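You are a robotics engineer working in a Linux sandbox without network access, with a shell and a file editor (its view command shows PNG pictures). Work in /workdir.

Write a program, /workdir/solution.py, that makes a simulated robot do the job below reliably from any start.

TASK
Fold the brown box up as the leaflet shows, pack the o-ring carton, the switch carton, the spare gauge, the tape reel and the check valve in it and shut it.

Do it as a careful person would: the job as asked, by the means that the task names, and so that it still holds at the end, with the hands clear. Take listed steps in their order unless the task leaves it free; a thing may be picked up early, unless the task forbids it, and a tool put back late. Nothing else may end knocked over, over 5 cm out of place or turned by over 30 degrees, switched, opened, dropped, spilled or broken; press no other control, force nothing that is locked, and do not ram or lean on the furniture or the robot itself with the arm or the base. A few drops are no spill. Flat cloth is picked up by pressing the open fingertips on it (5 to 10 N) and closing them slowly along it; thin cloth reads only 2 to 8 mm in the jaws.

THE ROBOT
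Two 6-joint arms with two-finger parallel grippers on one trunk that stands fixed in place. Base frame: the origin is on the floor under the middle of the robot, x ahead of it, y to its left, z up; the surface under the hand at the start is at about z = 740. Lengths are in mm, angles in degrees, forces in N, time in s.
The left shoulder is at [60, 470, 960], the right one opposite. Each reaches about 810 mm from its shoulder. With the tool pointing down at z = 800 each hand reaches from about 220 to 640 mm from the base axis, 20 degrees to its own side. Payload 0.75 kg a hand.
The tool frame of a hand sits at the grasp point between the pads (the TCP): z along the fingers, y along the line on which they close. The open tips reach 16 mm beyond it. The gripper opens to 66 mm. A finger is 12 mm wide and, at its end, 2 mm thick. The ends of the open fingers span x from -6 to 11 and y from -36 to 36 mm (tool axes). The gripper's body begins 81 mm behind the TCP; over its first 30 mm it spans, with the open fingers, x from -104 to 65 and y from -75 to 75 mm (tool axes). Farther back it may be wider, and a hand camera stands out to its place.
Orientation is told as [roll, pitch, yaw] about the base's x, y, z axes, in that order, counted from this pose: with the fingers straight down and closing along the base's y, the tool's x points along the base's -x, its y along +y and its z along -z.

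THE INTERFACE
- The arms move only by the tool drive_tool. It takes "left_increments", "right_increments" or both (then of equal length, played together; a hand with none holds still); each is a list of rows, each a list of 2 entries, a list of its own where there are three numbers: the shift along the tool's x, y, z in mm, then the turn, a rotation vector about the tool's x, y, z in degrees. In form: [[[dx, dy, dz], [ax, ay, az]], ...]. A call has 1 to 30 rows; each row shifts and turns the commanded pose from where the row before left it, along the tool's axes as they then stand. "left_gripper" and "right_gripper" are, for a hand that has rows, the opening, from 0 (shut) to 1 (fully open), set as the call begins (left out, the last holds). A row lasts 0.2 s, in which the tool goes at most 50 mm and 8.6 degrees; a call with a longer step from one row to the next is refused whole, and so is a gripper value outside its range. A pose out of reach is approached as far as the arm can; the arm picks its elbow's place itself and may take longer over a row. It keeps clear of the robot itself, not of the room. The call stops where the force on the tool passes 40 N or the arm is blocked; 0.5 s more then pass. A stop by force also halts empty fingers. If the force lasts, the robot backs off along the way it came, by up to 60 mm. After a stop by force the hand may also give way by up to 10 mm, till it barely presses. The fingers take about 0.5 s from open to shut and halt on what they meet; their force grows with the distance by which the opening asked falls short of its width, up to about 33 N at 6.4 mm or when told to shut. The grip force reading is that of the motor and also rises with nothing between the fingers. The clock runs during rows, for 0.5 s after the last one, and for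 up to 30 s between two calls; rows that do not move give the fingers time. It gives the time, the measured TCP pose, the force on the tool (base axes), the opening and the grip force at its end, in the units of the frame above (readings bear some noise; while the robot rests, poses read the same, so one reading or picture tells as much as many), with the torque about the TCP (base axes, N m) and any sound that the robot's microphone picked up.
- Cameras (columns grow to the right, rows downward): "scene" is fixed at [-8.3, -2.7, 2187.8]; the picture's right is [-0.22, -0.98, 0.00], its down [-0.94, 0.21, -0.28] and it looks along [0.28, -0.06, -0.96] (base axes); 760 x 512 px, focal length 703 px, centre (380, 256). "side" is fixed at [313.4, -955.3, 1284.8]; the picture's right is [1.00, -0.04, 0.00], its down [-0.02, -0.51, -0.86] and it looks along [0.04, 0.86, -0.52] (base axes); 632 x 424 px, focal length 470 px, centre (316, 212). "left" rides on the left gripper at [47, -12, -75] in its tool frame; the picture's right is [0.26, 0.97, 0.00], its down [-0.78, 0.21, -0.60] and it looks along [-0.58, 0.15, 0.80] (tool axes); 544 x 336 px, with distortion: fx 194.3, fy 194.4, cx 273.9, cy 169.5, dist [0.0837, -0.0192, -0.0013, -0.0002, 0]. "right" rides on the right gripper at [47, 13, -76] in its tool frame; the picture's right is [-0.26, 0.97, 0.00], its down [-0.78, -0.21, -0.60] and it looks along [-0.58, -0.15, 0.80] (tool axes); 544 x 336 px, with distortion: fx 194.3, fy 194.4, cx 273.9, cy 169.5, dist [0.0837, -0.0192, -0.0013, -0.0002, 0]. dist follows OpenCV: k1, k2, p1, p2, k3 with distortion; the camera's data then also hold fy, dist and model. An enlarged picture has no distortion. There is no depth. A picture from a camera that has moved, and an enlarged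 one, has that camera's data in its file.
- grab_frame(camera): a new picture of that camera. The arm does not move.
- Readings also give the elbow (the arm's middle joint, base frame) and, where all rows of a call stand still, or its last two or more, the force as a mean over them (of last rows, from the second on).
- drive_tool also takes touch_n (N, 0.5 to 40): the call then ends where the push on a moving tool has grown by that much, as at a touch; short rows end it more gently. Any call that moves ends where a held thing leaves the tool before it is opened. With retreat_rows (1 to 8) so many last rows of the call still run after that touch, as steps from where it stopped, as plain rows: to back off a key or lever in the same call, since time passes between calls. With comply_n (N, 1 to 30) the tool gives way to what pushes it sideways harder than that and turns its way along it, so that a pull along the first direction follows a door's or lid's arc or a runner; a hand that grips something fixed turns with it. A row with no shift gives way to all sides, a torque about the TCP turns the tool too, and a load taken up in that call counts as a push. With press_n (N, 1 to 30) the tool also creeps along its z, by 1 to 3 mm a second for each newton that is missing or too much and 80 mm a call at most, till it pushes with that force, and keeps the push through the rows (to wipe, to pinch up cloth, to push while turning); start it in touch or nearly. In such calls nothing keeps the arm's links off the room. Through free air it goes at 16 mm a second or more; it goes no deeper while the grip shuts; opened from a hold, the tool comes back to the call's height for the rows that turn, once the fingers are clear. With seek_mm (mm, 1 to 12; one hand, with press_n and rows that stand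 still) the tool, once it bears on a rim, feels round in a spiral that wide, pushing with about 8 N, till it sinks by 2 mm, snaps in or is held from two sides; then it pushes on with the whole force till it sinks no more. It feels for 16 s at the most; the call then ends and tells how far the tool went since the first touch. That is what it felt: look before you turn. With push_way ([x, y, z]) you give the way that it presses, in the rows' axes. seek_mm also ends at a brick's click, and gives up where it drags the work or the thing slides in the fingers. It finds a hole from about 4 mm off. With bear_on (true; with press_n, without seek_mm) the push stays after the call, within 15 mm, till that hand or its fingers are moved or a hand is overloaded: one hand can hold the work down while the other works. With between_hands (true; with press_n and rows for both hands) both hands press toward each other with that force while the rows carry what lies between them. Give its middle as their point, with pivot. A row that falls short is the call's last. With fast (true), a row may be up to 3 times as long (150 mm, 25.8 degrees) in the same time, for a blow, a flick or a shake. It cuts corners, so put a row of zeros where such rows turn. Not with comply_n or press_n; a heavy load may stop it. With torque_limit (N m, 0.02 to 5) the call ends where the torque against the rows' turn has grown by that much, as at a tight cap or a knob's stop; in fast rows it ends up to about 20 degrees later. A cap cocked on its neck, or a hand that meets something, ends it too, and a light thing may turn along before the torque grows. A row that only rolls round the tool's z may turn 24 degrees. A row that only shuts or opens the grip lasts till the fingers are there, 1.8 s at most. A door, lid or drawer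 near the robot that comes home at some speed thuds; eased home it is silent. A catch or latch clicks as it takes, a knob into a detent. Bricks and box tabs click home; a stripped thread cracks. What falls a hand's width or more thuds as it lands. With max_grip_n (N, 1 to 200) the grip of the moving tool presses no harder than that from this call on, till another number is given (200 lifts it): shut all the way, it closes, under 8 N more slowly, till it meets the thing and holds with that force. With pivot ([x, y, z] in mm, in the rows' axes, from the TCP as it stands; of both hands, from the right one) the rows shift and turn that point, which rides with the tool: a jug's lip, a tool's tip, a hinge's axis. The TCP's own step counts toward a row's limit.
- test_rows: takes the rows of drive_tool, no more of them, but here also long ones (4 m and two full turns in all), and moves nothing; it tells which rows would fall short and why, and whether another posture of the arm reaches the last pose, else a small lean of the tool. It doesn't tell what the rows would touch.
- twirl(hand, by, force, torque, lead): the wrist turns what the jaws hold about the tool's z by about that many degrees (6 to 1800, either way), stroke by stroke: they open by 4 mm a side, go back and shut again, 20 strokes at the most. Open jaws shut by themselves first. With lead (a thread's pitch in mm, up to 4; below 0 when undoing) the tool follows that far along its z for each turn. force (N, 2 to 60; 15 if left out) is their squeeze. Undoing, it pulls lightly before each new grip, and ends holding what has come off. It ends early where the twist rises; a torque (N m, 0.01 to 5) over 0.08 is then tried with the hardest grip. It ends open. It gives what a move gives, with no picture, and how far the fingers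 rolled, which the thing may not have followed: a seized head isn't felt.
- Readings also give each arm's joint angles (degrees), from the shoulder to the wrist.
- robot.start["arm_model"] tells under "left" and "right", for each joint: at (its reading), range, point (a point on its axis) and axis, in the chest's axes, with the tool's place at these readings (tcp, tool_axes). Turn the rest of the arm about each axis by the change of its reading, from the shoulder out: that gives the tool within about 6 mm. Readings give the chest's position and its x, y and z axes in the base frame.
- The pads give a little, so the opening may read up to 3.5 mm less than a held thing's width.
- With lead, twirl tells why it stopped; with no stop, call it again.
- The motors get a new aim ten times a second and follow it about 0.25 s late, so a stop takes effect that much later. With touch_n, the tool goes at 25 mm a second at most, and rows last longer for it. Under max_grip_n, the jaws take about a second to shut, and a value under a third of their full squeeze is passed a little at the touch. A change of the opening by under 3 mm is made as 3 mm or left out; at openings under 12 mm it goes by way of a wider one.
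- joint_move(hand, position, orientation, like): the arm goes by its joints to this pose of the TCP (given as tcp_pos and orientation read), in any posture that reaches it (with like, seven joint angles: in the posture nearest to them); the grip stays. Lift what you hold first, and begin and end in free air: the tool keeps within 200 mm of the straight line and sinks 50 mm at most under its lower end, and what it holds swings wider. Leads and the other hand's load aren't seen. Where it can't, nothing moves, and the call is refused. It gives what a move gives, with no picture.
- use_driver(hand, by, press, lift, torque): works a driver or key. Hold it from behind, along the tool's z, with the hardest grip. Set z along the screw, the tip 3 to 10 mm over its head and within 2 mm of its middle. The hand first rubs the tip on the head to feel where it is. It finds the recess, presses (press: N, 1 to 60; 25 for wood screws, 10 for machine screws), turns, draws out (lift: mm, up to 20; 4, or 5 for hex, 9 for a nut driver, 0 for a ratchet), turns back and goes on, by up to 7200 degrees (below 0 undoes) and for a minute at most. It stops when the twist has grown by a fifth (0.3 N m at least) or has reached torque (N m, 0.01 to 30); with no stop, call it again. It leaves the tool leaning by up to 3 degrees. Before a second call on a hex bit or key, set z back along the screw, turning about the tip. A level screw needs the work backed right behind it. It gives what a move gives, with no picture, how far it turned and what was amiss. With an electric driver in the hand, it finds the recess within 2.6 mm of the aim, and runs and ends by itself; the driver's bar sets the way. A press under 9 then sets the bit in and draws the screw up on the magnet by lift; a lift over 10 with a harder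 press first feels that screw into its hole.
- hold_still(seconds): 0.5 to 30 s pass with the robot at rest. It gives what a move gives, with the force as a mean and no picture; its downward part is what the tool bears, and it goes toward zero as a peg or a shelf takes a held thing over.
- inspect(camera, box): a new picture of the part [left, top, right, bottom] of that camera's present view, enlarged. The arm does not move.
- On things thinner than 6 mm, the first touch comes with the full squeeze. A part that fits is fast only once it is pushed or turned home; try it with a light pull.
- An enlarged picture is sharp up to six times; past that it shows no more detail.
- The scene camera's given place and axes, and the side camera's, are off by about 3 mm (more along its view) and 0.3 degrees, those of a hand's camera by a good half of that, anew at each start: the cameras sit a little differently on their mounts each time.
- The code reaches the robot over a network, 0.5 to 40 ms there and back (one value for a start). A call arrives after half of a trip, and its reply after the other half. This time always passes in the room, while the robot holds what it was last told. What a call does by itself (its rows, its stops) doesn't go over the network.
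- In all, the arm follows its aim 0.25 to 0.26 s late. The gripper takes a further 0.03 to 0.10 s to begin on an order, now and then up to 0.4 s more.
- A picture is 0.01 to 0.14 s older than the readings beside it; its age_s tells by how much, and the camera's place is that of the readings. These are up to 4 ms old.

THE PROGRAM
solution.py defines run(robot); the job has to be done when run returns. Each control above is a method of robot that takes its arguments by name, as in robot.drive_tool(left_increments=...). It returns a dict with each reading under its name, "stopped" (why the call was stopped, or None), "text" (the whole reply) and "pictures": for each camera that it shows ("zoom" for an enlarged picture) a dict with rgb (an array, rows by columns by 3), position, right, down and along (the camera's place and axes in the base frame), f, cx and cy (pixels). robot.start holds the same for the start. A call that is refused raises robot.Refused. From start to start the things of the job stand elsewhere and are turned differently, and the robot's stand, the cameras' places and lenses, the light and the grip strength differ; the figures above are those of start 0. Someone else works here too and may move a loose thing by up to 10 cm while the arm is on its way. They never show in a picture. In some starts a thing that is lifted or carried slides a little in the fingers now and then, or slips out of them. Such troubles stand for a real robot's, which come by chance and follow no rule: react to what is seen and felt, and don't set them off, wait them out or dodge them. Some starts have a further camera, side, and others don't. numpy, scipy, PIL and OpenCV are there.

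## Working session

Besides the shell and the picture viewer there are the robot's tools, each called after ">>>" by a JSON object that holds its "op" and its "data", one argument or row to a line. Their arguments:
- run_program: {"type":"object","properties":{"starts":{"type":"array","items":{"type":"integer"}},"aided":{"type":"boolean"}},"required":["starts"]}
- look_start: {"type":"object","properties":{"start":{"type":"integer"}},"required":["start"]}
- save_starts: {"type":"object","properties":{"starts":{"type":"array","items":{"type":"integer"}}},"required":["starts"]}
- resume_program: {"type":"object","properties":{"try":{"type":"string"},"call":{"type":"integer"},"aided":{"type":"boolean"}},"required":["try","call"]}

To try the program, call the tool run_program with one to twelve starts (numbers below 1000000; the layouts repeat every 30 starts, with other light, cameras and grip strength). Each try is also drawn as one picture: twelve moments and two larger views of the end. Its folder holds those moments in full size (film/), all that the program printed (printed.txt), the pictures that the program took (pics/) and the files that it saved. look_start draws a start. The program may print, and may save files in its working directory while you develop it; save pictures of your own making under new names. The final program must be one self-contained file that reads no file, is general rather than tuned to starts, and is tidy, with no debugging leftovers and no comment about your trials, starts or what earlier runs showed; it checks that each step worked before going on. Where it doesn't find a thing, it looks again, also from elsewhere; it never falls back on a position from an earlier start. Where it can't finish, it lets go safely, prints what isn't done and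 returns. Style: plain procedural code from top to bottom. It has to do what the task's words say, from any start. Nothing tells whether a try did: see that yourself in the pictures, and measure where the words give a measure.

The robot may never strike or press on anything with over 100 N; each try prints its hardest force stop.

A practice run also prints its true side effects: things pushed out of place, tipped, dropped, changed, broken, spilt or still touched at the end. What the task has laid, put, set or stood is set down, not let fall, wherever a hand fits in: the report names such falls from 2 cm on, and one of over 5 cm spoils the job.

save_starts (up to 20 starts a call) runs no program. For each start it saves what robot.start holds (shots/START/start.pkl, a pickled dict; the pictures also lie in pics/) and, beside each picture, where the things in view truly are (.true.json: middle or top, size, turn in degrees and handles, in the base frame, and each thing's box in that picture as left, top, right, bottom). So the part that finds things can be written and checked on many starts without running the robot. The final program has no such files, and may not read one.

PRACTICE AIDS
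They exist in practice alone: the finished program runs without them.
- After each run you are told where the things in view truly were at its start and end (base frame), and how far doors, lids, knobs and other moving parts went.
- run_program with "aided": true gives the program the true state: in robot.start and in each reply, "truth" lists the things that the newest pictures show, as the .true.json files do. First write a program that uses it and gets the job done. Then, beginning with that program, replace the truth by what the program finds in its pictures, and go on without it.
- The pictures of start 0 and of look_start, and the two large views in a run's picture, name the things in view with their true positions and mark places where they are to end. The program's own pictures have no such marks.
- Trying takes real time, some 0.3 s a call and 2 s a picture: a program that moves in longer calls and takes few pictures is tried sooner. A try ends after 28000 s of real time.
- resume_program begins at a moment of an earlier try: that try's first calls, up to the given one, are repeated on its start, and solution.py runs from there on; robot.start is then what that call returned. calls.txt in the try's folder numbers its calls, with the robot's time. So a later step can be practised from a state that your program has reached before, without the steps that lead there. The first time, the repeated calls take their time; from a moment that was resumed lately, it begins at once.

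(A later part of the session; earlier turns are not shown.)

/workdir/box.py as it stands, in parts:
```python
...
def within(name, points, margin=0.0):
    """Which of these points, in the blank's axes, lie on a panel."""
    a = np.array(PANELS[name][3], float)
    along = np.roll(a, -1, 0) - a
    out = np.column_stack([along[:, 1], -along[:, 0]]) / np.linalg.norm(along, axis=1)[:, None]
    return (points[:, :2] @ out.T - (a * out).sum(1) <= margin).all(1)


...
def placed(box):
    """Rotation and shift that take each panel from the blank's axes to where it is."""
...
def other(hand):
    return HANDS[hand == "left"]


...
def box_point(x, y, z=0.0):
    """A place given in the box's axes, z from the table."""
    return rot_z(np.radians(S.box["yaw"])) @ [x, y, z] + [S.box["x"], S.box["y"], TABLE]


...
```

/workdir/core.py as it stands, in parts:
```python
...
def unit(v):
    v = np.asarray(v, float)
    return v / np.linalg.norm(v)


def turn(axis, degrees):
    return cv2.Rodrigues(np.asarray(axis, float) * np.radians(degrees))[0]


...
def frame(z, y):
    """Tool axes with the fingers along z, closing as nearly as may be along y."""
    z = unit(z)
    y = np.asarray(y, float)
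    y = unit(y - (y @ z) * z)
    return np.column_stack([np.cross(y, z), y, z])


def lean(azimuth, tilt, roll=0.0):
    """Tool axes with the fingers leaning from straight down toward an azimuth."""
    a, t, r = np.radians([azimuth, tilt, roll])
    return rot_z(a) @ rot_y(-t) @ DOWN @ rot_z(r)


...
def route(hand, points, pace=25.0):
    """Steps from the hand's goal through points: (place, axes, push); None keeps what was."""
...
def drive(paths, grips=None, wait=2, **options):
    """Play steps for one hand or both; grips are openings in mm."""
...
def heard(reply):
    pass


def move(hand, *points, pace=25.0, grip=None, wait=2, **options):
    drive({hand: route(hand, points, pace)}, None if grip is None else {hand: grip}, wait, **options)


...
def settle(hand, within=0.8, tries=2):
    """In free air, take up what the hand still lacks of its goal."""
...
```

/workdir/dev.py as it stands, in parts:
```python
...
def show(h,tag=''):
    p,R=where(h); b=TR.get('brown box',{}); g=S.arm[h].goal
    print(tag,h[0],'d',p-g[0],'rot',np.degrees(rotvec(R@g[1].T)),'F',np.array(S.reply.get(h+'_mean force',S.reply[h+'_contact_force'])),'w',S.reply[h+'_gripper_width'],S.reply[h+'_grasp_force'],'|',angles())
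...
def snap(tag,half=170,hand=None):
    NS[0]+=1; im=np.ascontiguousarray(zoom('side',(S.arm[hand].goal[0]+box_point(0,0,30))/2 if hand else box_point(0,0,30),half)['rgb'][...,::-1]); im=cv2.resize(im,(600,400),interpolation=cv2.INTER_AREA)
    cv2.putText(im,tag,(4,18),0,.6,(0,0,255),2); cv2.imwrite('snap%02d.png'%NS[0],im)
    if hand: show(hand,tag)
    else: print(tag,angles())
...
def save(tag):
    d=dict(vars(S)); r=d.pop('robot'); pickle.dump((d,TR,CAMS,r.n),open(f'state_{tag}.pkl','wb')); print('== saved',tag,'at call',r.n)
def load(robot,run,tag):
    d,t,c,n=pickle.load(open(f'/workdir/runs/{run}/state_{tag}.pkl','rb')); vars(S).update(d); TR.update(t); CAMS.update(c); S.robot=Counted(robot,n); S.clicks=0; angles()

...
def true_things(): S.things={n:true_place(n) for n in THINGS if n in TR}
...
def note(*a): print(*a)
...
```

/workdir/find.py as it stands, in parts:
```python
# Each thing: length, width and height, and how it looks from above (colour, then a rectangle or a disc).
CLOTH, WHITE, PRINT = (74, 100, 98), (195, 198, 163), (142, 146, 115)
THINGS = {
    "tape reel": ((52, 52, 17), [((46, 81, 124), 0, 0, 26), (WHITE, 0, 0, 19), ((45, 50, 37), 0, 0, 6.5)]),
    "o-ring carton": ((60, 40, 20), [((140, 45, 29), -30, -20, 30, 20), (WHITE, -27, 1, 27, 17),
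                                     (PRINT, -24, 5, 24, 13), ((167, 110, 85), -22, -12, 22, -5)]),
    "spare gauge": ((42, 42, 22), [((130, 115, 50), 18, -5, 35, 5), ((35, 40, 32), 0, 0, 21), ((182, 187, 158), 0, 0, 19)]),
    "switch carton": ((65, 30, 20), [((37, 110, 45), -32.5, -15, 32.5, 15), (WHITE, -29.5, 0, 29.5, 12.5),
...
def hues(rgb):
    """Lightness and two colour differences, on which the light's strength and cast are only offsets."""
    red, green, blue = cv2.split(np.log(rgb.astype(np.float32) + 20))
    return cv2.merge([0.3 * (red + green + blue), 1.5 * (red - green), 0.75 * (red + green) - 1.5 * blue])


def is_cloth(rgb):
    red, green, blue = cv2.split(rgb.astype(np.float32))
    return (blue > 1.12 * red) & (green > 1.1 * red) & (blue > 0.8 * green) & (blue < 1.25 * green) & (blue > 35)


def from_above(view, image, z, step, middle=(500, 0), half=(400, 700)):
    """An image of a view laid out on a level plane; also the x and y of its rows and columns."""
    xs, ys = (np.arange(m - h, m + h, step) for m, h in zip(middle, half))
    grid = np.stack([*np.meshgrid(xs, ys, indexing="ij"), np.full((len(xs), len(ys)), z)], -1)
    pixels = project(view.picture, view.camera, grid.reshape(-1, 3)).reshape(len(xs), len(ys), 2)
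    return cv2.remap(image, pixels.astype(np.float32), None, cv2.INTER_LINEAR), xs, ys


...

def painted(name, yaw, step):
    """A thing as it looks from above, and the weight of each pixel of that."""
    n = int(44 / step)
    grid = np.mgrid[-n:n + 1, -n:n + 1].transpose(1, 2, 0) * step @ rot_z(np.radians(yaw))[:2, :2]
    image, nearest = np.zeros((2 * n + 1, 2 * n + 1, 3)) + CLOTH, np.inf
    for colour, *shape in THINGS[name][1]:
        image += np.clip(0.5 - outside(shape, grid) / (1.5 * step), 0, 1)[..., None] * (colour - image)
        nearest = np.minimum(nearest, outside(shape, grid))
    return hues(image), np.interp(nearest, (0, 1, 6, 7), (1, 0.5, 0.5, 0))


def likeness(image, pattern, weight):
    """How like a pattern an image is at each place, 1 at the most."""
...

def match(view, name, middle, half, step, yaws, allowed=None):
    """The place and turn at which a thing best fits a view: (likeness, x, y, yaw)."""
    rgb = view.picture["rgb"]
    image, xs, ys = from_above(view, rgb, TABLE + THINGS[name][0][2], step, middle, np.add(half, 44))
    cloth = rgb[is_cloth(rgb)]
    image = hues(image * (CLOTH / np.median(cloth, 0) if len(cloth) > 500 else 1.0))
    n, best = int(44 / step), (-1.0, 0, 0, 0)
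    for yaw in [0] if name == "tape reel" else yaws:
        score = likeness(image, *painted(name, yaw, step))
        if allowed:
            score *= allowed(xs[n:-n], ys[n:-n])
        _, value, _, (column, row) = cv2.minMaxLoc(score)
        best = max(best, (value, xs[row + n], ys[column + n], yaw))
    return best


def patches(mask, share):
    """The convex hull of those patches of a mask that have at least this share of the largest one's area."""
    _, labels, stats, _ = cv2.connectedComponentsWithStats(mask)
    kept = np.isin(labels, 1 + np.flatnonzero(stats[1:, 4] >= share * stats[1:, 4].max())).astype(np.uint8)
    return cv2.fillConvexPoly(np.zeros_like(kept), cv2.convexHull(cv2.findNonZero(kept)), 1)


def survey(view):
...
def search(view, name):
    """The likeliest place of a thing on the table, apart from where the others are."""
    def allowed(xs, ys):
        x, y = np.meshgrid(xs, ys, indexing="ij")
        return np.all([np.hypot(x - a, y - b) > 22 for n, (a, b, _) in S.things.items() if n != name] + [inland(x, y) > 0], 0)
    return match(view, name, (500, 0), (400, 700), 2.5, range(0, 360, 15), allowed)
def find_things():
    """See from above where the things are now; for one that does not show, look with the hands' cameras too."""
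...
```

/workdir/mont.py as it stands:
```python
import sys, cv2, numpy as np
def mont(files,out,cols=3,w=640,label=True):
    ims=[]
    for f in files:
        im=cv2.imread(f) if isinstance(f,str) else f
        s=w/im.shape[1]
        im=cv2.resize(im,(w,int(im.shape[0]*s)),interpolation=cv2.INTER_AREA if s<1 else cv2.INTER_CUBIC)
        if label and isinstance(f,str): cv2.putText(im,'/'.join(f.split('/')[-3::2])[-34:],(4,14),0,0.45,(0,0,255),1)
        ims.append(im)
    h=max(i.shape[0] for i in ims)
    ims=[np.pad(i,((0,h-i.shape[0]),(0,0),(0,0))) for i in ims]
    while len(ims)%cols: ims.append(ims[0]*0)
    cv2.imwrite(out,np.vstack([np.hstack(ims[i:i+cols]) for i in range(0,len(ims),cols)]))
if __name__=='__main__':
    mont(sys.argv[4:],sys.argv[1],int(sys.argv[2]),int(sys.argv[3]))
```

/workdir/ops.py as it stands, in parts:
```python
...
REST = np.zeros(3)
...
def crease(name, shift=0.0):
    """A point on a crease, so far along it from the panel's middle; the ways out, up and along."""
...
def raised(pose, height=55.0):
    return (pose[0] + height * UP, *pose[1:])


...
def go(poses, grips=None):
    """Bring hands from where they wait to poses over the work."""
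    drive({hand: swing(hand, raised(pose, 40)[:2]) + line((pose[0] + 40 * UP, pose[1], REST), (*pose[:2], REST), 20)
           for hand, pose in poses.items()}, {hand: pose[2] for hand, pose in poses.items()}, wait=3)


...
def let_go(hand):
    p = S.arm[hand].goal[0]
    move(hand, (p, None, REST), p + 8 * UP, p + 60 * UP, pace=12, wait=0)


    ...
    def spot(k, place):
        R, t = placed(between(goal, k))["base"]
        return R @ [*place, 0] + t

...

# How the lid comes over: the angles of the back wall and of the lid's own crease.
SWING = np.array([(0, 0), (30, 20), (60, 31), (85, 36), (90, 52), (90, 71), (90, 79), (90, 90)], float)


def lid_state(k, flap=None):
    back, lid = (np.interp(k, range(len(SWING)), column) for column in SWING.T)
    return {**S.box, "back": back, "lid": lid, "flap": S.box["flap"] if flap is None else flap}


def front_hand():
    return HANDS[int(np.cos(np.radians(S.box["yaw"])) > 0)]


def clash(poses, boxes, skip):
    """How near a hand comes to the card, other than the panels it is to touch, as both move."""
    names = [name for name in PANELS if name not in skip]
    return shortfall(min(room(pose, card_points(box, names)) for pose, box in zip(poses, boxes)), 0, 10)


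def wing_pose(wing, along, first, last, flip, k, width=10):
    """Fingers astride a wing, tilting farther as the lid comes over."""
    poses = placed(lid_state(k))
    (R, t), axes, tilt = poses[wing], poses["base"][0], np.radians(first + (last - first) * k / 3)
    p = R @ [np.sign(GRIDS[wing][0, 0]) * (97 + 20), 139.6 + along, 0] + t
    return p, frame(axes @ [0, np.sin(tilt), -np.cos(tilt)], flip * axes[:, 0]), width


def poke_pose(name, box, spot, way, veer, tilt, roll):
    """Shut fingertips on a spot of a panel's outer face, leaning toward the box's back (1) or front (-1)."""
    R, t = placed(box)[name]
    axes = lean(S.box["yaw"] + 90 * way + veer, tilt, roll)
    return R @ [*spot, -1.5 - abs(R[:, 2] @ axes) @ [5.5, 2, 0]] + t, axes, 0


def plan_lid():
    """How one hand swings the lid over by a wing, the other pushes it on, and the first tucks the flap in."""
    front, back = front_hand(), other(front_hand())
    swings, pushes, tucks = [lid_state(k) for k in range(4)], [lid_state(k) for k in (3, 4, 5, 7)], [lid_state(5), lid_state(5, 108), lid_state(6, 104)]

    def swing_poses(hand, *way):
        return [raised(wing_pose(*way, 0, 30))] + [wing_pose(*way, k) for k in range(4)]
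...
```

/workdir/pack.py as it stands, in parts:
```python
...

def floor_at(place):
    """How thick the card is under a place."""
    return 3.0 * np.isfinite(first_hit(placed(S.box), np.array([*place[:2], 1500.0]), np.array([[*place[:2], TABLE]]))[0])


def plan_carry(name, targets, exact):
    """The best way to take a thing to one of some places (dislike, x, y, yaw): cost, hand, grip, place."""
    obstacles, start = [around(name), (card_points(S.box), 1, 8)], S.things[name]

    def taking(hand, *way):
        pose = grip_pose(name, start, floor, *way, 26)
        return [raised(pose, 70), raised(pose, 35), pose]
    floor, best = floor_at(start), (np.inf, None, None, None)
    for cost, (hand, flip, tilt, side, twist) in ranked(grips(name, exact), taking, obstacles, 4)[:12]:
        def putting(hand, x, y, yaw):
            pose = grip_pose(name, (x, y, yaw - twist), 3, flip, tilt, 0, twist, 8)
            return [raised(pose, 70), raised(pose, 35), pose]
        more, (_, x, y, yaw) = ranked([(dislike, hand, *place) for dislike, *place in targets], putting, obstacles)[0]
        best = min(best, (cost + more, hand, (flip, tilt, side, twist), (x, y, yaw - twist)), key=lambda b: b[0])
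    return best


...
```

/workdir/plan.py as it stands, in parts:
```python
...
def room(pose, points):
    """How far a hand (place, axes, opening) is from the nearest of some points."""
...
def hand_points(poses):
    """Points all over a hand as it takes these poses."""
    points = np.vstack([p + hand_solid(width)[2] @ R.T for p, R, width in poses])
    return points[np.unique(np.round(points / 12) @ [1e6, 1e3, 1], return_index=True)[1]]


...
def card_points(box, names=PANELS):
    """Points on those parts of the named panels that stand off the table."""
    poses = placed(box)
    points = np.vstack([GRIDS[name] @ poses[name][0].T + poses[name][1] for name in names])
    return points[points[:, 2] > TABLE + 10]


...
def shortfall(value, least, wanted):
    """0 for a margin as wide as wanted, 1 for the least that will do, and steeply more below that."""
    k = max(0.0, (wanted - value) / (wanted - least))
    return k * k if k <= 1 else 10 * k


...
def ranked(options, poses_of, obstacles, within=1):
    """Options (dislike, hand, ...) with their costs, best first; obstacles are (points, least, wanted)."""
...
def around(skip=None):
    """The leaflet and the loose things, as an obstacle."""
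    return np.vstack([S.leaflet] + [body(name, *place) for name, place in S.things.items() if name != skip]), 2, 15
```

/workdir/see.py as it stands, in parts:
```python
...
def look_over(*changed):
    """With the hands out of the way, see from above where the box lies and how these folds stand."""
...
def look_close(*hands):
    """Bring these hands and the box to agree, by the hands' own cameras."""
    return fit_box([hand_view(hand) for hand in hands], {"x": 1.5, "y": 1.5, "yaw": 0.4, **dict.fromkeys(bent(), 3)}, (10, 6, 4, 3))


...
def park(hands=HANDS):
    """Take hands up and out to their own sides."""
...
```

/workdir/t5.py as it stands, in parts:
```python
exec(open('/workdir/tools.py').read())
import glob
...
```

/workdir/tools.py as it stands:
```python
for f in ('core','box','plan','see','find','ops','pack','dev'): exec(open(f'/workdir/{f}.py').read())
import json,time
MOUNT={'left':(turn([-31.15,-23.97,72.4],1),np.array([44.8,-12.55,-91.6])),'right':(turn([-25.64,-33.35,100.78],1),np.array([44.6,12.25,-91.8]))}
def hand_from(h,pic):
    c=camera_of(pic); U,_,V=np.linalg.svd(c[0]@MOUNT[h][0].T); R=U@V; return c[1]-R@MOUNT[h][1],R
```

```bash
cd /workdir; ls runs/054_start11 runs/054_start11/pics | head -70; python3 mont.py v/a.png 2 660 runs/054_start11/snap05.png runs/054_start11/look04.jpg
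```

```text
runs/054_start11:
calls.txt
film
film.png
look01.jpg
look02.jpg
look03.jpg
look04.jpg
pics
printed.txt
snap01.png
snap02.png
snap03.png
snap04.png
snap05.png
solution.py
state_packed.pkl
state_station.pkl

runs/054_start11/pics:
525_zoom.json
525_zoom.png
526_scene.json
526_scene.png
527_scene.json
527_scene.png
528_zoom.json
528_zoom.png
529_zoom.json
529_zoom.png
530_zoom.json
530_zoom.png
531_zoom.json
531_zoom.png
532_zoom.json
532_zoom.png
543_zoom.json
543_zoom.png
545_left.json
545_left.png
562_zoom.json
562_zoom.png
564_left.json
564_left.png
580_zoom.json
580_zoom.png
586_right.json
586_right.png
603_zoom.json
603_zoom.png
605_right.json
605_right.png
621_zoom.json
621_zoom.png
624_right.json
624_right.png
640_zoom.json
640_zoom.png
644_zoom.json
644_zoom.png
645_scene.json
645_scene.png
646_zoom.json
646_zoom.png
647_zoom.json
647_zoom.png
648_zoom.json
648_zoom.png
649_zoom.json
649_zoom.png
```

View /workdir/v/a.png

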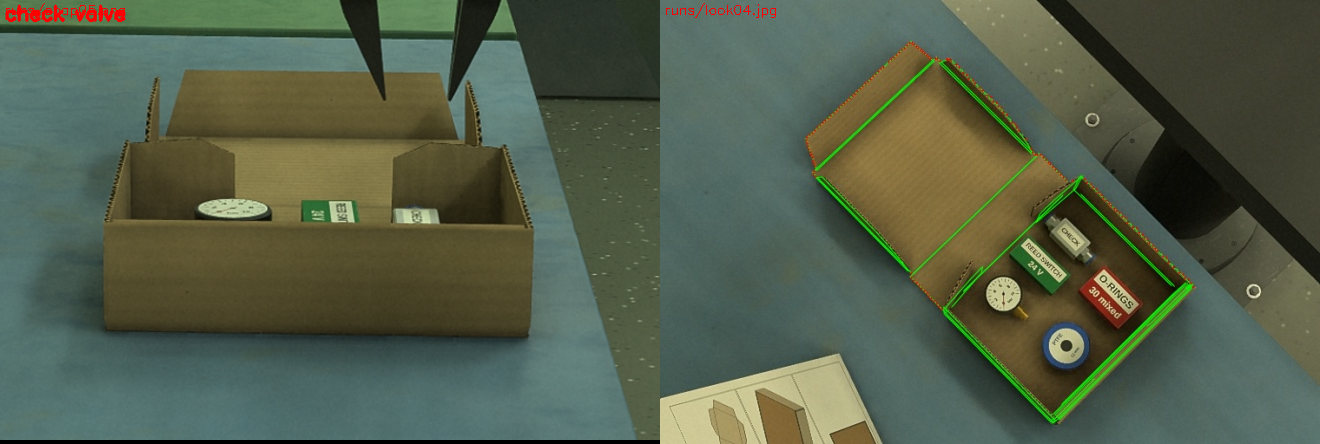

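```bash
cd /workdir
python3 - <<'EOF'
s=open('find.py').read()
s=s.replace("CLOTH, WHITE, PRINT = (74, 100, 98), (195, 198, 163), (142, 146, 115)","CLOTH, CARD, WHITE, PRINT = (74, 100, 98), (85, 70, 38), (195, 198, 163), (142, 146, 115)")
s=s.replace("def painted(name, yaw, step):","def painted(name, yaw, step, ground):").replace("3)) + CLOTH, np.inf","3)) + ground, np.inf")
a=s.index('def match'); b=s.index('def patches')
s=s[:a]+'''def match(view, name, middle, half, step, yaws, allowed=None):
    """The place and turn at which a thing best fits a view, on the table or on the card: (likeness, x, y, yaw)."""
    rgb, n, best = view.picture["rgb"], int(44 / step), (-1.0, 0, 0, 0)
    cloth = rgb[is_cloth(rgb)]
    for floor, ground in ((0, CLOTH), (3, CARD)):
        image, xs, ys = from_above(view, rgb, TABLE + floor + THINGS[name][0][2], step, middle, np.add(half, 44))
        image = hues(image * (CLOTH / np.median(cloth, 0) if len(cloth) > 500 else 1.0))
        places = np.meshgrid(xs[n:-n], ys[n:-n], indexing="ij")
        free = (floor_at(places) == floor) & (allowed(*places) if allowed else True)
        for yaw in ([0] if name == "tape reel" else yaws) if free.any() else []:
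            _, value, _, (column, row) = cv2.minMaxLoc(likeness(image, *painted(name, yaw, step, ground)) * free)
            best = max(best, (value, xs[row + n], ys[column + n], yaw))
    return best


def floor_at(place):
    """How thick the card is under a place, or under many."""
    points = np.column_stack([np.ravel(place[0]), np.ravel(place[1]), np.zeros(np.size(place[0]))])
    on = [within(name, (points + TABLE * UP - t) @ R) for name, (R, t) in placed(S.box).items() if R[2, 2] > 0.99 and t[2] < TABLE + 30]
    return 3.0 * np.any(on, 0).reshape(np.shape(place[0]))


'''+s[b:]
s=s.replace('''    def allowed(xs, ys):
        x, y = np.meshgrid(xs, ys, indexing="ij")
''','''    def allowed(x, y):
''')
open('find.py','w').write(s)
s=open('pack.py').read()
a=s.index('def floor_at'); b=s.index('def plan_carry')
s=s[:a]+s[b:]
open('pack.py','w').write(s)

s=open('ops.py').read()
s=s[:s.index('# How the lid comes over')].rstrip()+'\n'
open('ops.py','w').write(s)
open('lid.py','w').write('''

# How the lid comes over: the angles of the back wall and of the lid's own crease.
SWING = np.array([(0, 0), (50, 30), (72, 45), (88, 58), (90, 70), (90, 80), (90, 90)], float)


def lid_state(k, flap=None):
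    back, lid = (np.interp(k, range(len(SWING)), [S.box[name], *column[1:]]) for name, column in zip(("back", "lid"), SWING.T))
    return {**S.box, "back": back, "lid": lid, "flap": S.box["flap"] if flap is None else flap}


def front_hand():
    return HANDS[int(np.cos(np.radians(S.box["yaw"])) > 0)]


def clash(poses, boxes, skip):
    """How near a hand comes to the card, other than the panels it is to touch, as both move."""
    names = [name for name in PANELS if name not in skip]
    return shortfall(min(room(pose, card_points(box, names)) for pose, box in zip(poses, boxes)), 0, 10)


def flap_pose(shift, slant, lag, flip, k):
    """Fingers astride the flap as the lid is lifted; they lag behind its turn by so many degrees."""
    R, t = placed(lid_state(k, S.box["flap"] - lag * k))["flap"]
    return R @ [shift, 329, 0] + t, frame(turn(R[:, 2], slant) @ -R[:, 1], flip * R[:, 2]), 10


def lift_lid():
    """Take the lid by its flap and lift it, so that it stays off the table."""
    def poses(hand, *way):
        p, R, _ = flap_pose(*way, 0)
        return [(p - 40 * R[:, 2], R, 30)] + [flap_pose(*way, k) for k in (0, 0.5, 1)]
    options = [((slant / 40) ** 2 + (shift / 50) ** 2 + (lag / 25) ** 2, other(front_hand()), shift, slant, lag, flip)
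               for shift in (-30, 0, 30) for slant in (-30, -15, 0, 15, 30) for lag in (0, 10, 20, 30) for flip in (1, -1)]
    cost, (hand, *way) = ranked(options, poses, [around()])[0]
    note("lift", round(cost, 2), hand, way)
    go({hand: poses(hand, *way)[0]})
    look_close(hand)
    move(hand, flap_pose(*way, 0)[:2], pace=8)
    move(hand, grip=0, wait=7, max_grip_n=10)
    snap("grip", 250, hand)
    move(hand, *[flap_pose(*way, k)[:2] for k in np.linspace(0, 1, 20)], pace=10)
    snap("up", 250, hand)
    move(hand, *[flap_pose(*way, k)[:2] for k in np.linspace(1, 0.45, 10)], pace=10)
    move(hand, grip=30, wait=3)
    p, R, _ = S.arm[hand].goal
    move(hand, p - 50 * R[:, 2], pace=12, wait=0)
    S.box.update(lid_state(0.4))


def poke_pose(name, box, spot, way, veer, tilt, roll):
    """Shut fingertips on a spot of a panel's outer face, leaning toward the box's back (1) or front (-1)."""
    R, t = placed(box)[name]
    axes = lean(S.box["yaw"] + 90 * way + veer, tilt, roll)
    tip = R @ [*spot, -1.5 - abs(R[:, 2] @ axes) @ [5.5, 2, 0]] + t
    while name == "lid" and room((tip, axes, 0), np.linspace((-30, 302.5, 0), (30, 302.5, 0), 13) @ R.T + t + spot[0] * R[:, 0]) < 1:
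        tip -= R[:, 2]
    return tip, axes, 0


def push_pose(k, *way):
    return poke_pose("lid", lid_state(k), (0, 262), -1, *way)


def tuck_pose(k, flap, *way):
    return poke_pose("flap", lid_state(k, flap), (0, 324), 1, *way)


def plan_lid():
    """How one hand pushes the lid over and the other tucks the flap in."""
    pushes, tucks = (0, 1, 2, 3, 4, 6), ((4, None), (4, 106), (5, 100))

    def push_poses(hand, *way):
        return [push_pose(k, *way) for k in pushes]

    def tuck_poses(hand, *way):
        return [tuck_pose(*state, *way) for state in tucks]
    leans = [(veer, tilt, roll) for veer in (-30, -15, 0, 15, 30) for tilt in (45, 55, 65) for roll in (0, 180)]
    push = ranked([((way[0] / 40) ** 2 + clash(push_poses(0, *way), map(lid_state, pushes), ["lid", "flap"]), other(front_hand()), *way)
                   for way in leans], push_poses, [around()])[0]
    tuck = ranked([((way[0] / 30) ** 2 + clash(tuck_poses(0, *way), [lid_state(*state) for state in tucks], ["flap"]), front_hand(), *way)
                   for way in leans], tuck_poses, [around(), (hand_points([push_pose(5, *push[1][1:])]), 15, 40)])[0]
    return push[0] + tuck[0], push[1], tuck[1]


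def shut_lid():
    """Push the lid over, guide its flap in behind the front wall and press it shut."""
    cost, (back, *push_way), (front, *tuck_way) = plan_lid()
    note("lid", round(cost, 2), push_way, tuck_way)

    def push(k, gap=0.0):
        p, R, _ = push_pose(k, *push_way)
        return p - gap * placed(lid_state(k))["lid"][0][:, 2], R

    def tuck(k, flap, gap=0.0):
        (p, R, _), inward = tuck_pose(k, flap, *tuck_way), placed(lid_state(k, flap))["flap"][0][:, 2]
        return p - gap * inward, R, (flap - S.box["flap"]) / 20 * inward
    p, R = push(0, 8)
    behind = box_point(0, 70) - box_point(0, 0)
    go({back: (p + behind + 30 * UP, R, 0), front: (*tuck(4, S.box["flap"], 90)[:2], 0)})
    move(back, p + behind, p, pace=10)
    snap("under", 250, back)
    for k in (1, 2, 3, 4):
        move(back, *[push(j) for j in np.linspace(k - 1, k, 10)], pace=7)
        snap("push", 220, back)
    move(front, tuck(4, S.box["flap"], 10), pace=8)
    settle(front)
    snap("near", 150, front)
    move(front, *[tuck(4, flap) for flap in np.linspace(S.box["flap"], 106, 12)], pace=4)
    snap("tucked", 150, front)
    steps = np.linspace(0, 1, 10)
    drive({front: route(front, [tuck(4 + j, 106 - 6 * j) for j in steps], 5), back: route(back, [push(4 + j) for j in steps], 5)})
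    snap("in", 150, front)
    p, R, _ = S.arm[front].goal
    move(front, (p - 50 * R[:, 2], R, REST), pace=8, wait=0)
    snap("left", 150, back)
    move(back, *[push(k) for k in np.linspace(5, 6, 6)], (push(6)[0], None, -8 * UP - behind / 35), pace=4)
    snap("pressed", 150, back)
    let_go(back)
    snap("end", 150, back)
    S.box.update(lid_state(6, 90), **{"wing+": 90, "wing-": 90})
''')
s=open('tools.py').read().replace("'pack','dev')","'pack','lid','dev')")
open('tools.py','w').write(s)
EOF
cat > t6.py <<'EOF'
exec(open('/workdir/tools.py').read())
d,t,c,n=pickle.load(open('runs/054_start11/state_packed.pkl','rb')); vars(S).update(d); TR.update(t); true_things()
for x,y in ((385,15),(360,0),(410,40),(385,-30),(385,60)):
    S.box.update(x=x,y=y,back=0,lid=0)
    def poses(hand, *way):
        p, R, _ = flap_pose(*way, 0)
        return [(p - 40 * R[:, 2], R, 30)] + [flap_pose(*way, k) for k in (0, 0.5, 1)]
    options = [((slant / 40) ** 2 + (shift / 50) ** 2 + (lag / 25) ** 2, other(front_hand()), shift, slant, lag, flip)
               for shift in (-30, 0, 30) for slant in (-30, -15, 0, 15, 30) for lag in (0, 10, 20, 30,40) for flip in (1, -1)]
    r=ranked(options, poses, [(S.leaflet,2,15)])[0]; print(x,y,r,why('right',poses(*r[1])))
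    S.box.update(back=20,lid=10); t0=time.time(); keep=S.things; S.things={}; p=plan_lid(); S.things=keep; print('  ',p,time.time()-t0)
import glob
j=json.load(open('runs/054_start11/pics/644_zoom.json')); j['rgb']=cv2.imread('runs/054_start11/pics/644_zoom.png')[...,::-1]; print(j.keys())
EOF
python3 t6.py
```

```text
385 15 (np.float64(2.2790538861014213), ('right', 0, 0, 30, 1)) span 572 lift 38 pitch 40..107 r4 -13..52 r6 -35..48 jump 61 plat 152 tab 57
   (np.float64(0.614245686243073), ('right', 0, 55, 0), ('left', 0, 55, 180)) 0.42927026748657227
360 0 (np.float64(2.279665773670982), ('right', 0, 0, 30, 1)) span 547 lift 31 pitch 39..102 r4 -12..54 r6 -40..50 jump 66 plat 127 tab 57
   (np.float64(0.6169999210693553), ('right', 0, 55, 0), ('left', 0, 55, 180)) 0.35422348976135254
410 40 (np.float64(3.2446145914900106), ('right', 30, 0, 30, 1)) span 587 lift 43 pitch 38..112 r4 -13..53 r6 -32..49 jump 63 plat 147 tab 57
   (np.float64(0.6134608405677874), ('right', 0, 55, 0), ('left', 0, 55, 180)) 0.3518378734588623
385 -30 (np.float64(1.4712415679227195), ('right', 0, 0, 20, 1)) span 560 lift 36 pitch 43..110 r4 -20..49 r6 -39..47 jump 65 plat 152 tab 57
   (np.float64(0.6121628329213674), ('right', 0, 55, 0), ('left', 0, 55, 180)) 0.38651299476623535
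385 60 (np.float64(3.4403486238491894), ('right', 0, 0, 40, 1)) span 579 lift 39 pitch 38..103 r4 -6..53 r6 -29..49 jump 56 plat 152 tab 57
   (np.float64(0.6198883571181483), ('right', 0, 55, 0), ('left', 0, 55, 180)) 0.3726794719696045
dict_keys(['position', 'right', 'down', 'along', 'f', 'cx', 'cy', 'age_s', 'rgb'])
```

```bash
cd /workdir; sed -i 's/(0, 0), (50, 30), (72, 45), (88, 58)/(0, 0), (40, 24), (68, 42), (88, 58)/; s/for lag in (0, 10, 20, 30)/for lag in (0, 7, 14, 21)/' lid.py
cat > solution.py <<'EOF'
for f in ('core','box','plan','see','find','ops','pack','lid','dev'): exec(open(f'/workdir/{f}.py').read())
def run(robot):
    load(robot,'054_start11','packed')
    find_things(); S.things={}
    lift_lid(); look_over('back','lid','flap'); save('lifted')
    shut_lid()
    park(); S.robot.hold_still(seconds=5); snap('final',150)
EOF
```

```text
(no output)
```

>>> {"op": "resume_program", "data": {
  "try": "054_start11",
  "call": 614,
  "aided": true
}}

```text
start 11: the program crashed; ended at 1486 s after 22 calls; force stops 1, the hardest at 50 N; side effects: none; picture: runs/055_start11/film.png
truly, at the start (base frame, mm): brown box middle [451.0, 29.0, 741.0], turned 180.0 degrees; o-ring carton middle [356.0, 317.0, 750.0], turned 5.0 degrees; brown box inside top [451.0, 27.0, 743.0], turned 180.0 degrees; switch carton middle [476.0, -413.0, 750.0], turned 175.0 degrees; spare gauge middle [365.0, -374.0, 751.0], turned -156.0 degrees; tape reel middle [500.0, 465.0, 748.0], turned 98.0 degrees; check valve middle [576.0, -376.0, 750.0], turned -162.0 degrees; brown box right front ear middle [324.0, 142.0, 741.0], turned to -0.0 degrees (shut 90.0, open 0.0); brown box right side middle [323.0, 29.0, 741.0], turned to 0.0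 degrees (shut 90.0, open 0.0); brown box front wall middle [452.0, 142.0, 741.0], turned to -0.0 degrees (shut 90.0, open 0.0); brown box right back ear middle [323.0, -83.0, 741.0], turned to 0.0 degrees (shut 90.0, open 0.0); brown box right lid wing middle [333.0, -195.0, 741.0], turned to 0.0 degrees (shut 90.0, open 0.0); brown box wall top middle [452.0, 172.0, 741.0], turned to -0.0 degrees (shut 90.0, open 0.0); brown box inner wall middle [452.0, 201.0, 741.0], turned to -0.0 degrees (shut 90.0, open 0.0); brown box back wall middle [451.0, -85.0, 741.0], turned to -0.0 degrees (shut 90.0, open 0.0); brown box lid middle [450.0, -193.0, 741.0], turned to 0.0 degrees (shut 90.0, open 0.0)
truly, at the end (base frame, mm): brown box middle [389.0, 27.0, 741.0], turned -179.0 degrees; o-ring carton middle [350.0, 62.0, 753.0], turned 91.0 degrees; brown box inside top [389.0, 26.0, 743.0], turned -179.0 degrees; switch carton middle [382.0, -20.0, 753.0], turned 93.0 degrees; spare gauge middle [433.0, -16.0, 754.0], turned -172.0 degrees; tape reel middle [422.0, 68.0, 751.0], turned -170.0 degrees; check valve middle [336.0, -21.0, 753.0], turned 91.0 degrees; brown box lid flap middle [396.0, -286.0, 761.0], turned to 62.2 degrees (shut 90.0, open 0.0); brown box lid middle [394.0, -194.0, 741.0], turned to -0.0 degrees (shut 90.0, open 0.0); brown box wall top middle [387.0, 111.0, 794.0], turned to 91.4 degrees (shut 90.0, open 0.0); brown box left lid wing middle [490.0, -195.0, 762.0], turned to 91.4 degrees (shut 90.0, open 0.0); brown box right lid wing middle [298.0, -199.0, 762.0], turned to 92.2 degrees (shut 90.0, open 0.0); brown box front wall middle [387.0, 114.0, 768.0], turned to 89.5 degrees (shut 90.0, open 0.0); brown box inner wall middle [387.0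, 107.0, 768.0], turned to 87.8 degrees (shut 90.0, open 0.0); brown box back wall middle [391.0, -86.0, 741.0], turned to 0.0 degrees (shut 90.0, open 0.0); brown box right side middle [287.0, 25.0, 768.0], turned to 89.3 degrees (shut 90.0, open 0.0)
truly, parts that move: brown box right front ear turns from 90 (shut) to 0 (open) degrees: -0 at the start, -0 to -0 on the way, -0 at the end; brown box right side turns from 90 (shut) to 0 (open) degrees: 0 at the start, 0 to 89.4 on the way, 89.3 at the end; brown box front wall turns from 90 (shut) to 0 (open) degrees: -0 at the start, -0 to 89.5 on the way, 89.5 at the end; brown box right back ear turns from 90 (shut) to 0 (open) degrees: 0 at the start, 0 to 79 on the way, 78.9 at the end; brown box right lid wing turns from 90 (shut) to 0 (open) degrees: 0 at the start, 0 to 92.3 on the way, 92.2 at the end; brown box wall top turns from 90 (shut) to 0 (open) degrees: -0 at the start, -0 to 91.4 on the way, 91.4 at the end; brown box inner wall turns from 90 (shut) to 0 (open) degrees: -0 at the start, -0 to 87.8 on the way, 87.8 at the end; brown box back wall turns from 90 (shut) to 0 (open) degrees: -0 at the start, -0.5 to 13.6 on the way, 0 at the end
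things ta [421  58  92][-1  0] o- [348  56  92][-2  3] sp [432 -25  96][-3  4] sw [379 -23  92][-4  3] ch [334 -23 272][-2  3]
lift 0.78 right [0, 0, 7, 1]
look01 r 41 [-0.   0.1  0.1 -0.2 -0.1  0. ] err [-2.4  2.2  0.7] BE+=87(79) BE-=85(77)
grip r d [ 0.8  0.7 -1.2] rot [-0.  -0.1  0.2] F [-2.2 -0.7  0.9] w 2.4 11.5 | BE-=77 box [ 389.   22.  741. -179.]
up r d [ 0.7 -1.3 -1.2] rot [ 0.1  0.1 -0.3] F [-3.4 -5.2 -1.4] w 2.4 11.5 | back=14 lid=12 flap=76 box [ 390.   72.  765. -179.]
look02 s 122 [] err [-2.7  4.3  0.7] BE+=87(79) BE-=85(78)
look03 ss 220 [] err [-2.7  4.3  0.7] BE+=87(79) BE-=85(78)
== saved lifted at call 632
lid 0.76 [0, 45, 0] [0, 45, 180]
  !! stopped in row 5 (right hand): the force on the tool passed its limit at 50 N (the readings are from after the stop); the commanded pose is now the measured one
Traceback (most recent call last):
  File "solution.py", line 6, in run
    shut_lid()
    ~~~~~~~~^^
  File "<string>", line 101, in shut_lid
  File "<string>", line 212, in move
  File "<string>", line 200, in drive
<run_path>.Trouble: stopped in row 5 (right hand): the force on the tool passed its limit at 50 N (the readings are from after the stop); the commanded pose is now the measured one
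```

```bash
cd /workdir
cat > lid.py <<'EOF'


# How the lid comes over: the angles of the back wall and of the lid's crease, and how far from that it is pushed.
SWING = np.array([(0, 0, 125), (42, 24, 120), (70, 29, 80), (90, 38, 40), (90, 64, 40), (90, 80, 40), (90, 90, 40)], float)


def lid_state(k, flap=None):
    back, lid = (np.interp(k, range(len(SWING)), [S.box[name], *column[1:]]) for name, column in zip(("back", "lid"), SWING.T))
    return {**S.box, "back": back, "lid": lid, "flap": S.box["flap"] if flap is None else flap}


def front_hand():
    return HANDS[int(np.cos(np.radians(S.box["yaw"])) > 0)]


def clash(poses, boxes, skip):
    """How near a hand comes to the card, other than the panels it is to touch, as both move."""
    names = [name for name in PANELS if name not in skip]
    return shortfall(min(room(pose, card_points(box, names)) for pose, box in zip(poses, boxes)), 0, 10)


def poke_pose(name, box, spot, way, veer, tilt, roll):
    """Shut fingertips on a spot of a panel's outer face, leaning toward the box's back (1) or front (-1)."""
    R, t = placed(box)[name]
    axes = lean(S.box["yaw"] + 90 * way + veer, tilt, roll)
    tip = R @ [*spot, -1.5] + t + axes @ (np.tanh(4 * R[:, 2] @ axes) * [-5.5, -2, 0])
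    while name == "lid" and room((tip, axes, 0), np.linspace((-30, 302.5, 0), (30, 302.5, 0), 13) @ R.T + t) < 1:
        tip -= R[:, 2]
    return tip + max(0.0, TABLE + 18 - tip[2]) * UP, axes, 0


def rim_pose(*way):
    return poke_pose("rim", S.box, (0, -145), 1, *way)


def push_pose(k, *way):
    return poke_pose("lid", lid_state(k), (0, 139.6 + np.interp(k, range(len(SWING)), SWING[:, 2])), -1, *way)


def tuck_pose(k, flap, *way):
    return poke_pose("flap", lid_state(k, flap), (0, 325), 1, *way)


def plan_lid():
    """How one hand holds the rim and tucks the flap in, and how the other pushes the lid over."""
    pushes, tucks = (0, 1, 2, 3, 4, 6), ((4, None), (4, 115), (5, 105))

    def push_poses(hand, *way):
        return [push_pose(k, *way) for k in pushes]

    def tuck_poses(hand, *way):
        return [tuck_pose(*state, *way) for state in tucks] + [rim_pose(*way)]
    leans = [(veer, tilt, roll) for veer in (-30, -15, 0, 15, 30) for tilt in (50, 57) for roll in (0, 180)]
    push = ranked([((way[0] / 40) ** 2 + clash(push_poses(0, *way), map(lid_state, pushes), ["lid", "flap"]), other(front_hand()), *way)
                   for way in leans], push_poses, [around()])[0]
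    tuck = ranked([((way[0] / 30) ** 2 + clash(tuck_poses(0, *way), [lid_state(*state) for state in tucks], ["flap"]), front_hand(), *way)
                   for way in leans], tuck_poses, [around()])[0]
    return push[0] + tuck[0], push[1], tuck[1]


def hold_rim(hand, *way):
    p, R, _ = rim_pose(*way)
    move(hand, (p + 8 * UP, R), pace=10)
    settle(hand)
    move(hand, p, (p, R, -12 * UP), pace=4)


def flap_pose(shift, slant, lag, flip, k):
    """Fingers astride the flap as the lid is lifted; they lag behind its turn by so many degrees."""
    R, t = placed(lid_state(k, S.box["flap"] - lag * k))["flap"]
    return R @ [shift, 329, 0] + t, frame(turn(R[:, 2], slant) @ -R[:, 1], flip * R[:, 2]), 10


def lift_lid():
    """With the box held by its rim, take the lid by its flap and lift it so that it stays off the table."""
    def poses(hand, *way):
        p, R, _ = flap_pose(*way, 0)
        return [(p - 40 * R[:, 2], R, 30)] + [flap_pose(*way, k) for k in (0, 0.5, 1)]
    options = [((slant / 40) ** 2 + (shift / 50) ** 2 + (lag / 25) ** 2, other(front_hand()), shift, slant, lag, flip)
               for shift in (-30, 0, 30) for slant in (-30, -15, 0, 15, 30) for lag in (0, 7, 14, 21) for flip in (1, -1)]
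    (cost, (hand, *way)), hold = ranked(options, poses, [around()])[0], plan_lid()[2]
    note("lift", round(cost, 2), hand, way, hold)
    go({hand: poses(hand, *way)[0], hold[0]: raised(rim_pose(*hold[1:]), 30)})
    look_close(*HANDS)
    hold_rim(*hold)
    move(hand, flap_pose(*way, 0)[:2], pace=8)
    move(hand, grip=0, wait=7, max_grip_n=10)
    snap("grip", 250, hand)
    move(hand, *[flap_pose(*way, k)[:2] for k in np.linspace(0, 1, 20)], pace=10)
    snap("up", 250, hand)
    move(hand, *[flap_pose(*way, k)[:2] for k in np.linspace(1, 0.4, 10)], pace=10)
    move(hand, grip=30, wait=3)
    p, R, _ = S.arm[hand].goal
    move(hand, p - 50 * R[:, 2], pace=12, wait=0)
    let_go(hold[0])
    S.box.update(lid_state(0.35))


def shut_lid():
    """Push the lid over, guide its flap in behind the front wall and press it shut."""
    cost, (back, *push_way), (front, *tuck_way) = plan_lid()
    note("lid", round(cost, 2), push_way, tuck_way)
    rear = unit(box_point(0, 1) - box_point(0, 0))

    def push(k, force=0.0):
        return (*push_pose(k, *push_way)[:2], force * placed(lid_state(k))["lid"][0][:, 2])

    def tuck(k, flap, gap=0.0):
        (p, R, _), inward = tuck_pose(k, flap, *tuck_way), placed(lid_state(k, flap))["flap"][0][:, 2]
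        return p - gap * inward, R, (flap - S.box["flap"]) / 20 * inward
    p, R, _ = push(0)
    p -= min(8.0, p[2] - TABLE - 18) * UP
    go({back: (p + 80 * rear + 20 * UP, R, 0), front: raised(rim_pose(*tuck_way), 30)})
    look_close(front)
    hold_rim(front, *tuck_way)
    move(back, p + 80 * rear, p, pace=10)
    snap("under", 250, back)
    for k in (1, 2, 3, 4):
        move(back, *[push(j, 0.4 * j) for j in np.linspace(k - 1, k, 10)], pace=7)
        snap("push", 220, back)
    p = S.arm[front].goal[0]
    move(front, (p, None, REST), p + 6 * UP, p + 10 * UP - 45 * rear, tuck(4, S.box["flap"], 25), tuck(4, S.box["flap"], 10), pace=8)
    settle(front)
    snap("near", 150, front)
    move(front, *[tuck(4, flap) for flap in np.linspace(S.box["flap"], 115, 12)], pace=4)
    snap("tucked", 150, front)
    show(back)
    steps = np.linspace(0, 1, 10)
    drive({front: route(front, [tuck(4 + j, 115 - 10 * j) for j in steps], 5), back: route(back, [push(4 + j, 2) for j in steps], 5)})
    snap("in", 150, front)
    p, R, _ = S.arm[front].goal
    move(front, (p - 50 * R[:, 2], R, REST), pace=8, wait=0)
    snap("left", 150, back)
    move(back, *[push(k, 2) for k in np.linspace(5, 6, 6)], push(6, 8), pace=4)
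    snap("pressed", 150, back)
    let_go(back)
    snap("end", 150, back)
    S.box.update(lid_state(6, 90), **{"wing+": 90, "wing-": 90})
EOF
cat > solution.py <<'EOF'
for f in ('core','box','plan','see','find','ops','pack','lid','dev'): exec(open(f'/workdir/{f}.py').read())
def run(robot):
    load(robot,'054_start11','packed')
    S.things={}
    lift_lid(); look_over('back','lid','flap'); save('lifted'); print(S.box)
    if S.box['back']+S.box['lid']<10: return
    shut_lid()
    park(); heard(S.robot.hold_still(seconds=5)); snap('final',150)
EOF
```

```text
(no output)
```

>>> {"op": "resume_program", "data": {
  "try": "054_start11",
  "call": 614,
  "aided": true
}}

```text
start 11: the program ran to its end; ended at 1559 s after 58 calls; force stops 0; side effects: none; picture: runs/056_start11/film.png
truly, at the start (base frame, mm): brown box middle [451.0, 29.0, 741.0], turned 180.0 degrees; o-ring carton middle [356.0, 317.0, 750.0], turned 5.0 degrees; brown box inside top [451.0, 27.0, 743.0], turned 180.0 degrees; switch carton middle [476.0, -413.0, 750.0], turned 175.0 degrees; spare gauge middle [365.0, -374.0, 751.0], turned -156.0 degrees; tape reel middle [500.0, 465.0, 748.0], turned 98.0 degrees; check valve middle [576.0, -376.0, 750.0], turned -162.0 degrees; brown box right front ear middle [324.0, 142.0, 741.0], turned to -0.0 degrees (shut 90.0, open 0.0); brown box right side middle [323.0, 29.0, 741.0], turned to 0.0 degrees (shut 90.0, open 0.0); brown box front wall middle [452.0, 142.0, 741.0], turned to -0.0 degrees (shut 90.0, open 0.0); brown box right back ear middle [323.0, -83.0, 741.0], turned to 0.0 degrees (shut 90.0, open 0.0); brown box right lid wing middle [333.0, -195.0, 741.0], turned to 0.0 degrees (shut 90.0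, open 0.0); brown box wall top middle [452.0, 172.0, 741.0], turned to -0.0 degrees (shut 90.0, open 0.0); brown box inner wall middle [452.0, 201.0, 741.0], turned to -0.0 degrees (shut 90.0, open 0.0); brown box back wall middle [451.0, -85.0, 741.0], turned to -0.0 degrees (shut 90.0, open 0.0); brown box lid middle [450.0, -193.0, 741.0], turned to 0.0 degrees (shut 90.0, open 0.0)
truly, at the end (base frame, mm): brown box middle [384.0, 47.0, 741.0], turned -178.0 degrees; o-ring carton middle [346.0, 90.0, 753.0], turned 84.0 degrees; brown box inside top [384.0, 45.0, 743.0], turned -178.0 degrees; switch carton middle [378.0, -3.0, 753.0], turned 93.0 degrees; spare gauge middle [428.0, 32.0, 754.0], turned -145.0 degrees; tape reel middle [417.0, 84.0, 751.0], turned -171.0 degrees; check valve middle [308.0, 32.0, 753.0], turned 65.0 degrees
truly, parts that move: brown box right front ear turns from 90 (shut) to 0 (open) degrees: -0 at the start, -0 to -0 on the way, -0 at the end; brown box right side turns from 90 (shut) to 0 (open) degrees: 0 at the start, 0 to 89.5 on the way, 89.5 at the end; brown box front wall turns from 90 (shut) to 0 (open) degrees: -0 at the start, -0 to 90.5 on the way, 89.5 at the end; brown box right back ear turns from 90 (shut) to 0 (open) degrees: 0 at the start, 0 to 0 on the way, 0 at the end; brown box right lid wing turns from 90 (shut) to 0 (open) degrees: 0 at the start, 0 to 138.3 on the way, 110.6 at the end; brown box wall top turns from 90 (shut) to 0 (open) degrees: -0 at the start, -0 to 94.1 on the way, 94 at the end; brown box inner wall turns from 90 (shut) to 0 (open) degrees: -0 at the start, -0 to 87.8 on the way, 85.2 at the end; brown box back wall turns from 90 (shut) to 0 (open) degrees: -0 at the start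, -0 to 25.7 on the way, 16.5 at the end
2 -5.6 -2.8] w 2.4 11.6 | front=90 lid=49 flap=51 FE-=91 box [ 388.   22.  749. -179.]
look02 s 157 [] err [-2.   3.3  0.4] BE+=87(79) BE-=85(74) back=5(0) lid=10(17)
look03 ss 216 [] err [-2.1  2.7  0.4] S+=86(90) BE+=87(79) BE-=85(74)
== saved lifted at call 636
{'side+': np.float64(85.8725432414914), 'side-': np.float64(88.89502233546318), 'front ear+': np.float64(90.0), 'front ear-': np.float64(90.0), 'back ear+': np.float64(86.97768811483601), 'back ear-': np.float64(84.90330673463097), 'front': np.float64(89.23717194328793), 'rim': np.float64(90.597067143082), 'inner': np.float64(90.4966921322026), 'back': np.float64(2.38526520421007), 'lid': np.float64(13.855548291377922), 'wing+': np.float64(90.37151760756629), 'wing-': np.float64(92.83438776965838), 'flap': np.float64(52.637912078521296), 'x': np.float64(385.90334287275965), 'y': np.float64(24.74022472623686), 'yaw': np.float64(181.36967094546893)}
lid 1.02 [0, 50, 0] [0, 50, 180]
look04 l 36 [ 0.  -0.   0.1 -0.1  0.1 -0. ] err [-1.8  2.4  0.4] BE+=86(79) BE-=85(74)
under r d [-0.5 -1.1 -0.2] rot [-0.  -0.  -0.1] F [-2.4 -2.   1.6] w 0.0 26.1 | front=90 lid=21 flap=53 FE-=90 box [ 388.   22.  741. -179.]
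push r d [-0.4 -1.9 -2. ] rot [-0.1  0.2 -0.2] F [-0.2 -1.6 -2.6] w 0.0 26.0 | lid=59 box [ 388.   22.  742. -179.]
push r d [ 6.5 -6.2 -0.1] rot [-0.2 -0.3 -0.9] F [-2.6 -7.1  2.2] w 0.0 25.7 | rim=93 inner=86 back=15 lid=90 box [ 388.   28.  742. -179.]
push r d [ 9.  -3.9  2.6] rot [ 0.2 -0.5 -0.9] F [ 0.2 -4.1  4.1] w 0.0 25.6 | W+=119 rim=94 inner=85 back=24 lid=109 W-=115 box [ 388.   28.  741. -179.]
push r d [ 7.3 -6.4 -0.9] rot [-0.2 -0.6 -0.7] F [-1.5 -5.6  3.9] w 0.0 26.1 | W+=127 back=26 lid=120 W-=110 box [ 388.   29.  741. -179.]
near l d [ 0.4  0.1 -0.5] rot [-0.2 -0.   0. ] F [-1.8  1.3  1.2] w 0.0 7.9 | W+=125 back=22 lid=122 W-=108 BE-=164 box [ 383.   38.  741. -179.]
tucked l d [-6.4 -7.4  2.1] rot [-0.8  0.6 -0.4] F [-2.1  3.1  0.8] w 0.0 7.6 | W+=124 back=20 box [ 383.   40.  741. -179.]
 r d [ 1.9 -0.3 -1.4] rot [-0.2 -0.6  0.2] F [-1.8 -4.2  3. ] w 0.0 25.6 | 
in l d [-6.7 -7.9  2.5] rot [-1.   0.6 -0.3] F [-0.1 -0.1  1.8] w 0.0 8.0 | W+=132 lid=126 W-=106
left r d [1.9 0.6 3.6] rot [ 0.3 -0.7  0.2] F [-2.2 -3.5  6.8] w 0.0 25.4 | back=21
pressed r d [1.5 1.6 7.9] rot [-0.4 -2.6  2.2] F [-1.   1.3 19. ] w 0.0 26.0 | W+=138 back=24
end r d [ 0.7 -2.2 -2.1] rot [-0.1  0.1  0.1] F [-0.8 -0.8 -2.8] w 0.0 26.0 | W+=111 back=17 lid=107 W-=101 box [ 384.   47.  741. -178.]
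final
```

```bash
cd /workdir; head -12 runs/056_start11/printed.txt | cut -c1-250; python3 mont.py v/a.png 3 440 runs/056_start11/snap0[1-9].png
```

```text
lift 0.86 right [0, 0, 7, 1] ('left', 0, 50, 0)
look01 lr 86 [-0.   0.1  0.1 -0.  -0.   0.1 -0.   0.1  0.1 -0.2 -0.   0.1] err [-2.2  2.2  0.7] BE+=87(79) BE-=85(74)
grip r d [ 1.5 -0.2 -0.5] rot [-0.1 -0.4  0.1] F [-1. -1.  1.] w 2.4 11.1 |  box [ 389.   22.  741. -179.]
up r d [ 0.5 -1.7 -1.3] rot [ 0.2  0.1 -0.2] F [-3.2 -5.6 -2.8] w 2.4 11.6 | front=90 lid=49 flap=51 FE-=91 box [ 388.   22.  749. -179.]
look02 s 157 [] err [-2.   3.3  0.4] BE+=87(79) BE-=85(74) back=5(0) lid=10(17)
look03 ss 216 [] err [-2.1  2.7  0.4] S+=86(90) BE+=87(79) BE-=85(74)
== saved lifted at call 636
{'side+': np.float64(85.8725432414914), 'side-': np.float64(88.89502233546318), 'front ear+': np.float64(90.0), 'front ear-': np.float64(90.0), 'back ear+': np.float64(86.97768811483601), 'back ear-': np.float64(84.90330673463097), 'front': np.float6
lid 1.02 [0, 50, 0] [0, 50, 180]
look04 l 36 [ 0.  -0.   0.1 -0.1  0.1 -0. ] err [-1.8  2.4  0.4] BE+=86(79) BE-=85(74)
under r d [-0.5 -1.1 -0.2] rot [-0.  -0.  -0.1] F [-2.4 -2.   1.6] w 0.0 26.1 | front=90 lid=21 flap=53 FE-=90 box [ 388.   22.  741. -179.]
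push r d [-0.4 -1.9 -2. ] rot [-0.1  0.2 -0.2] F [-0.2 -1.6 -2.6] w 0.0 26.0 | lid=59 box [ 388.   22.  742. -179.]
```

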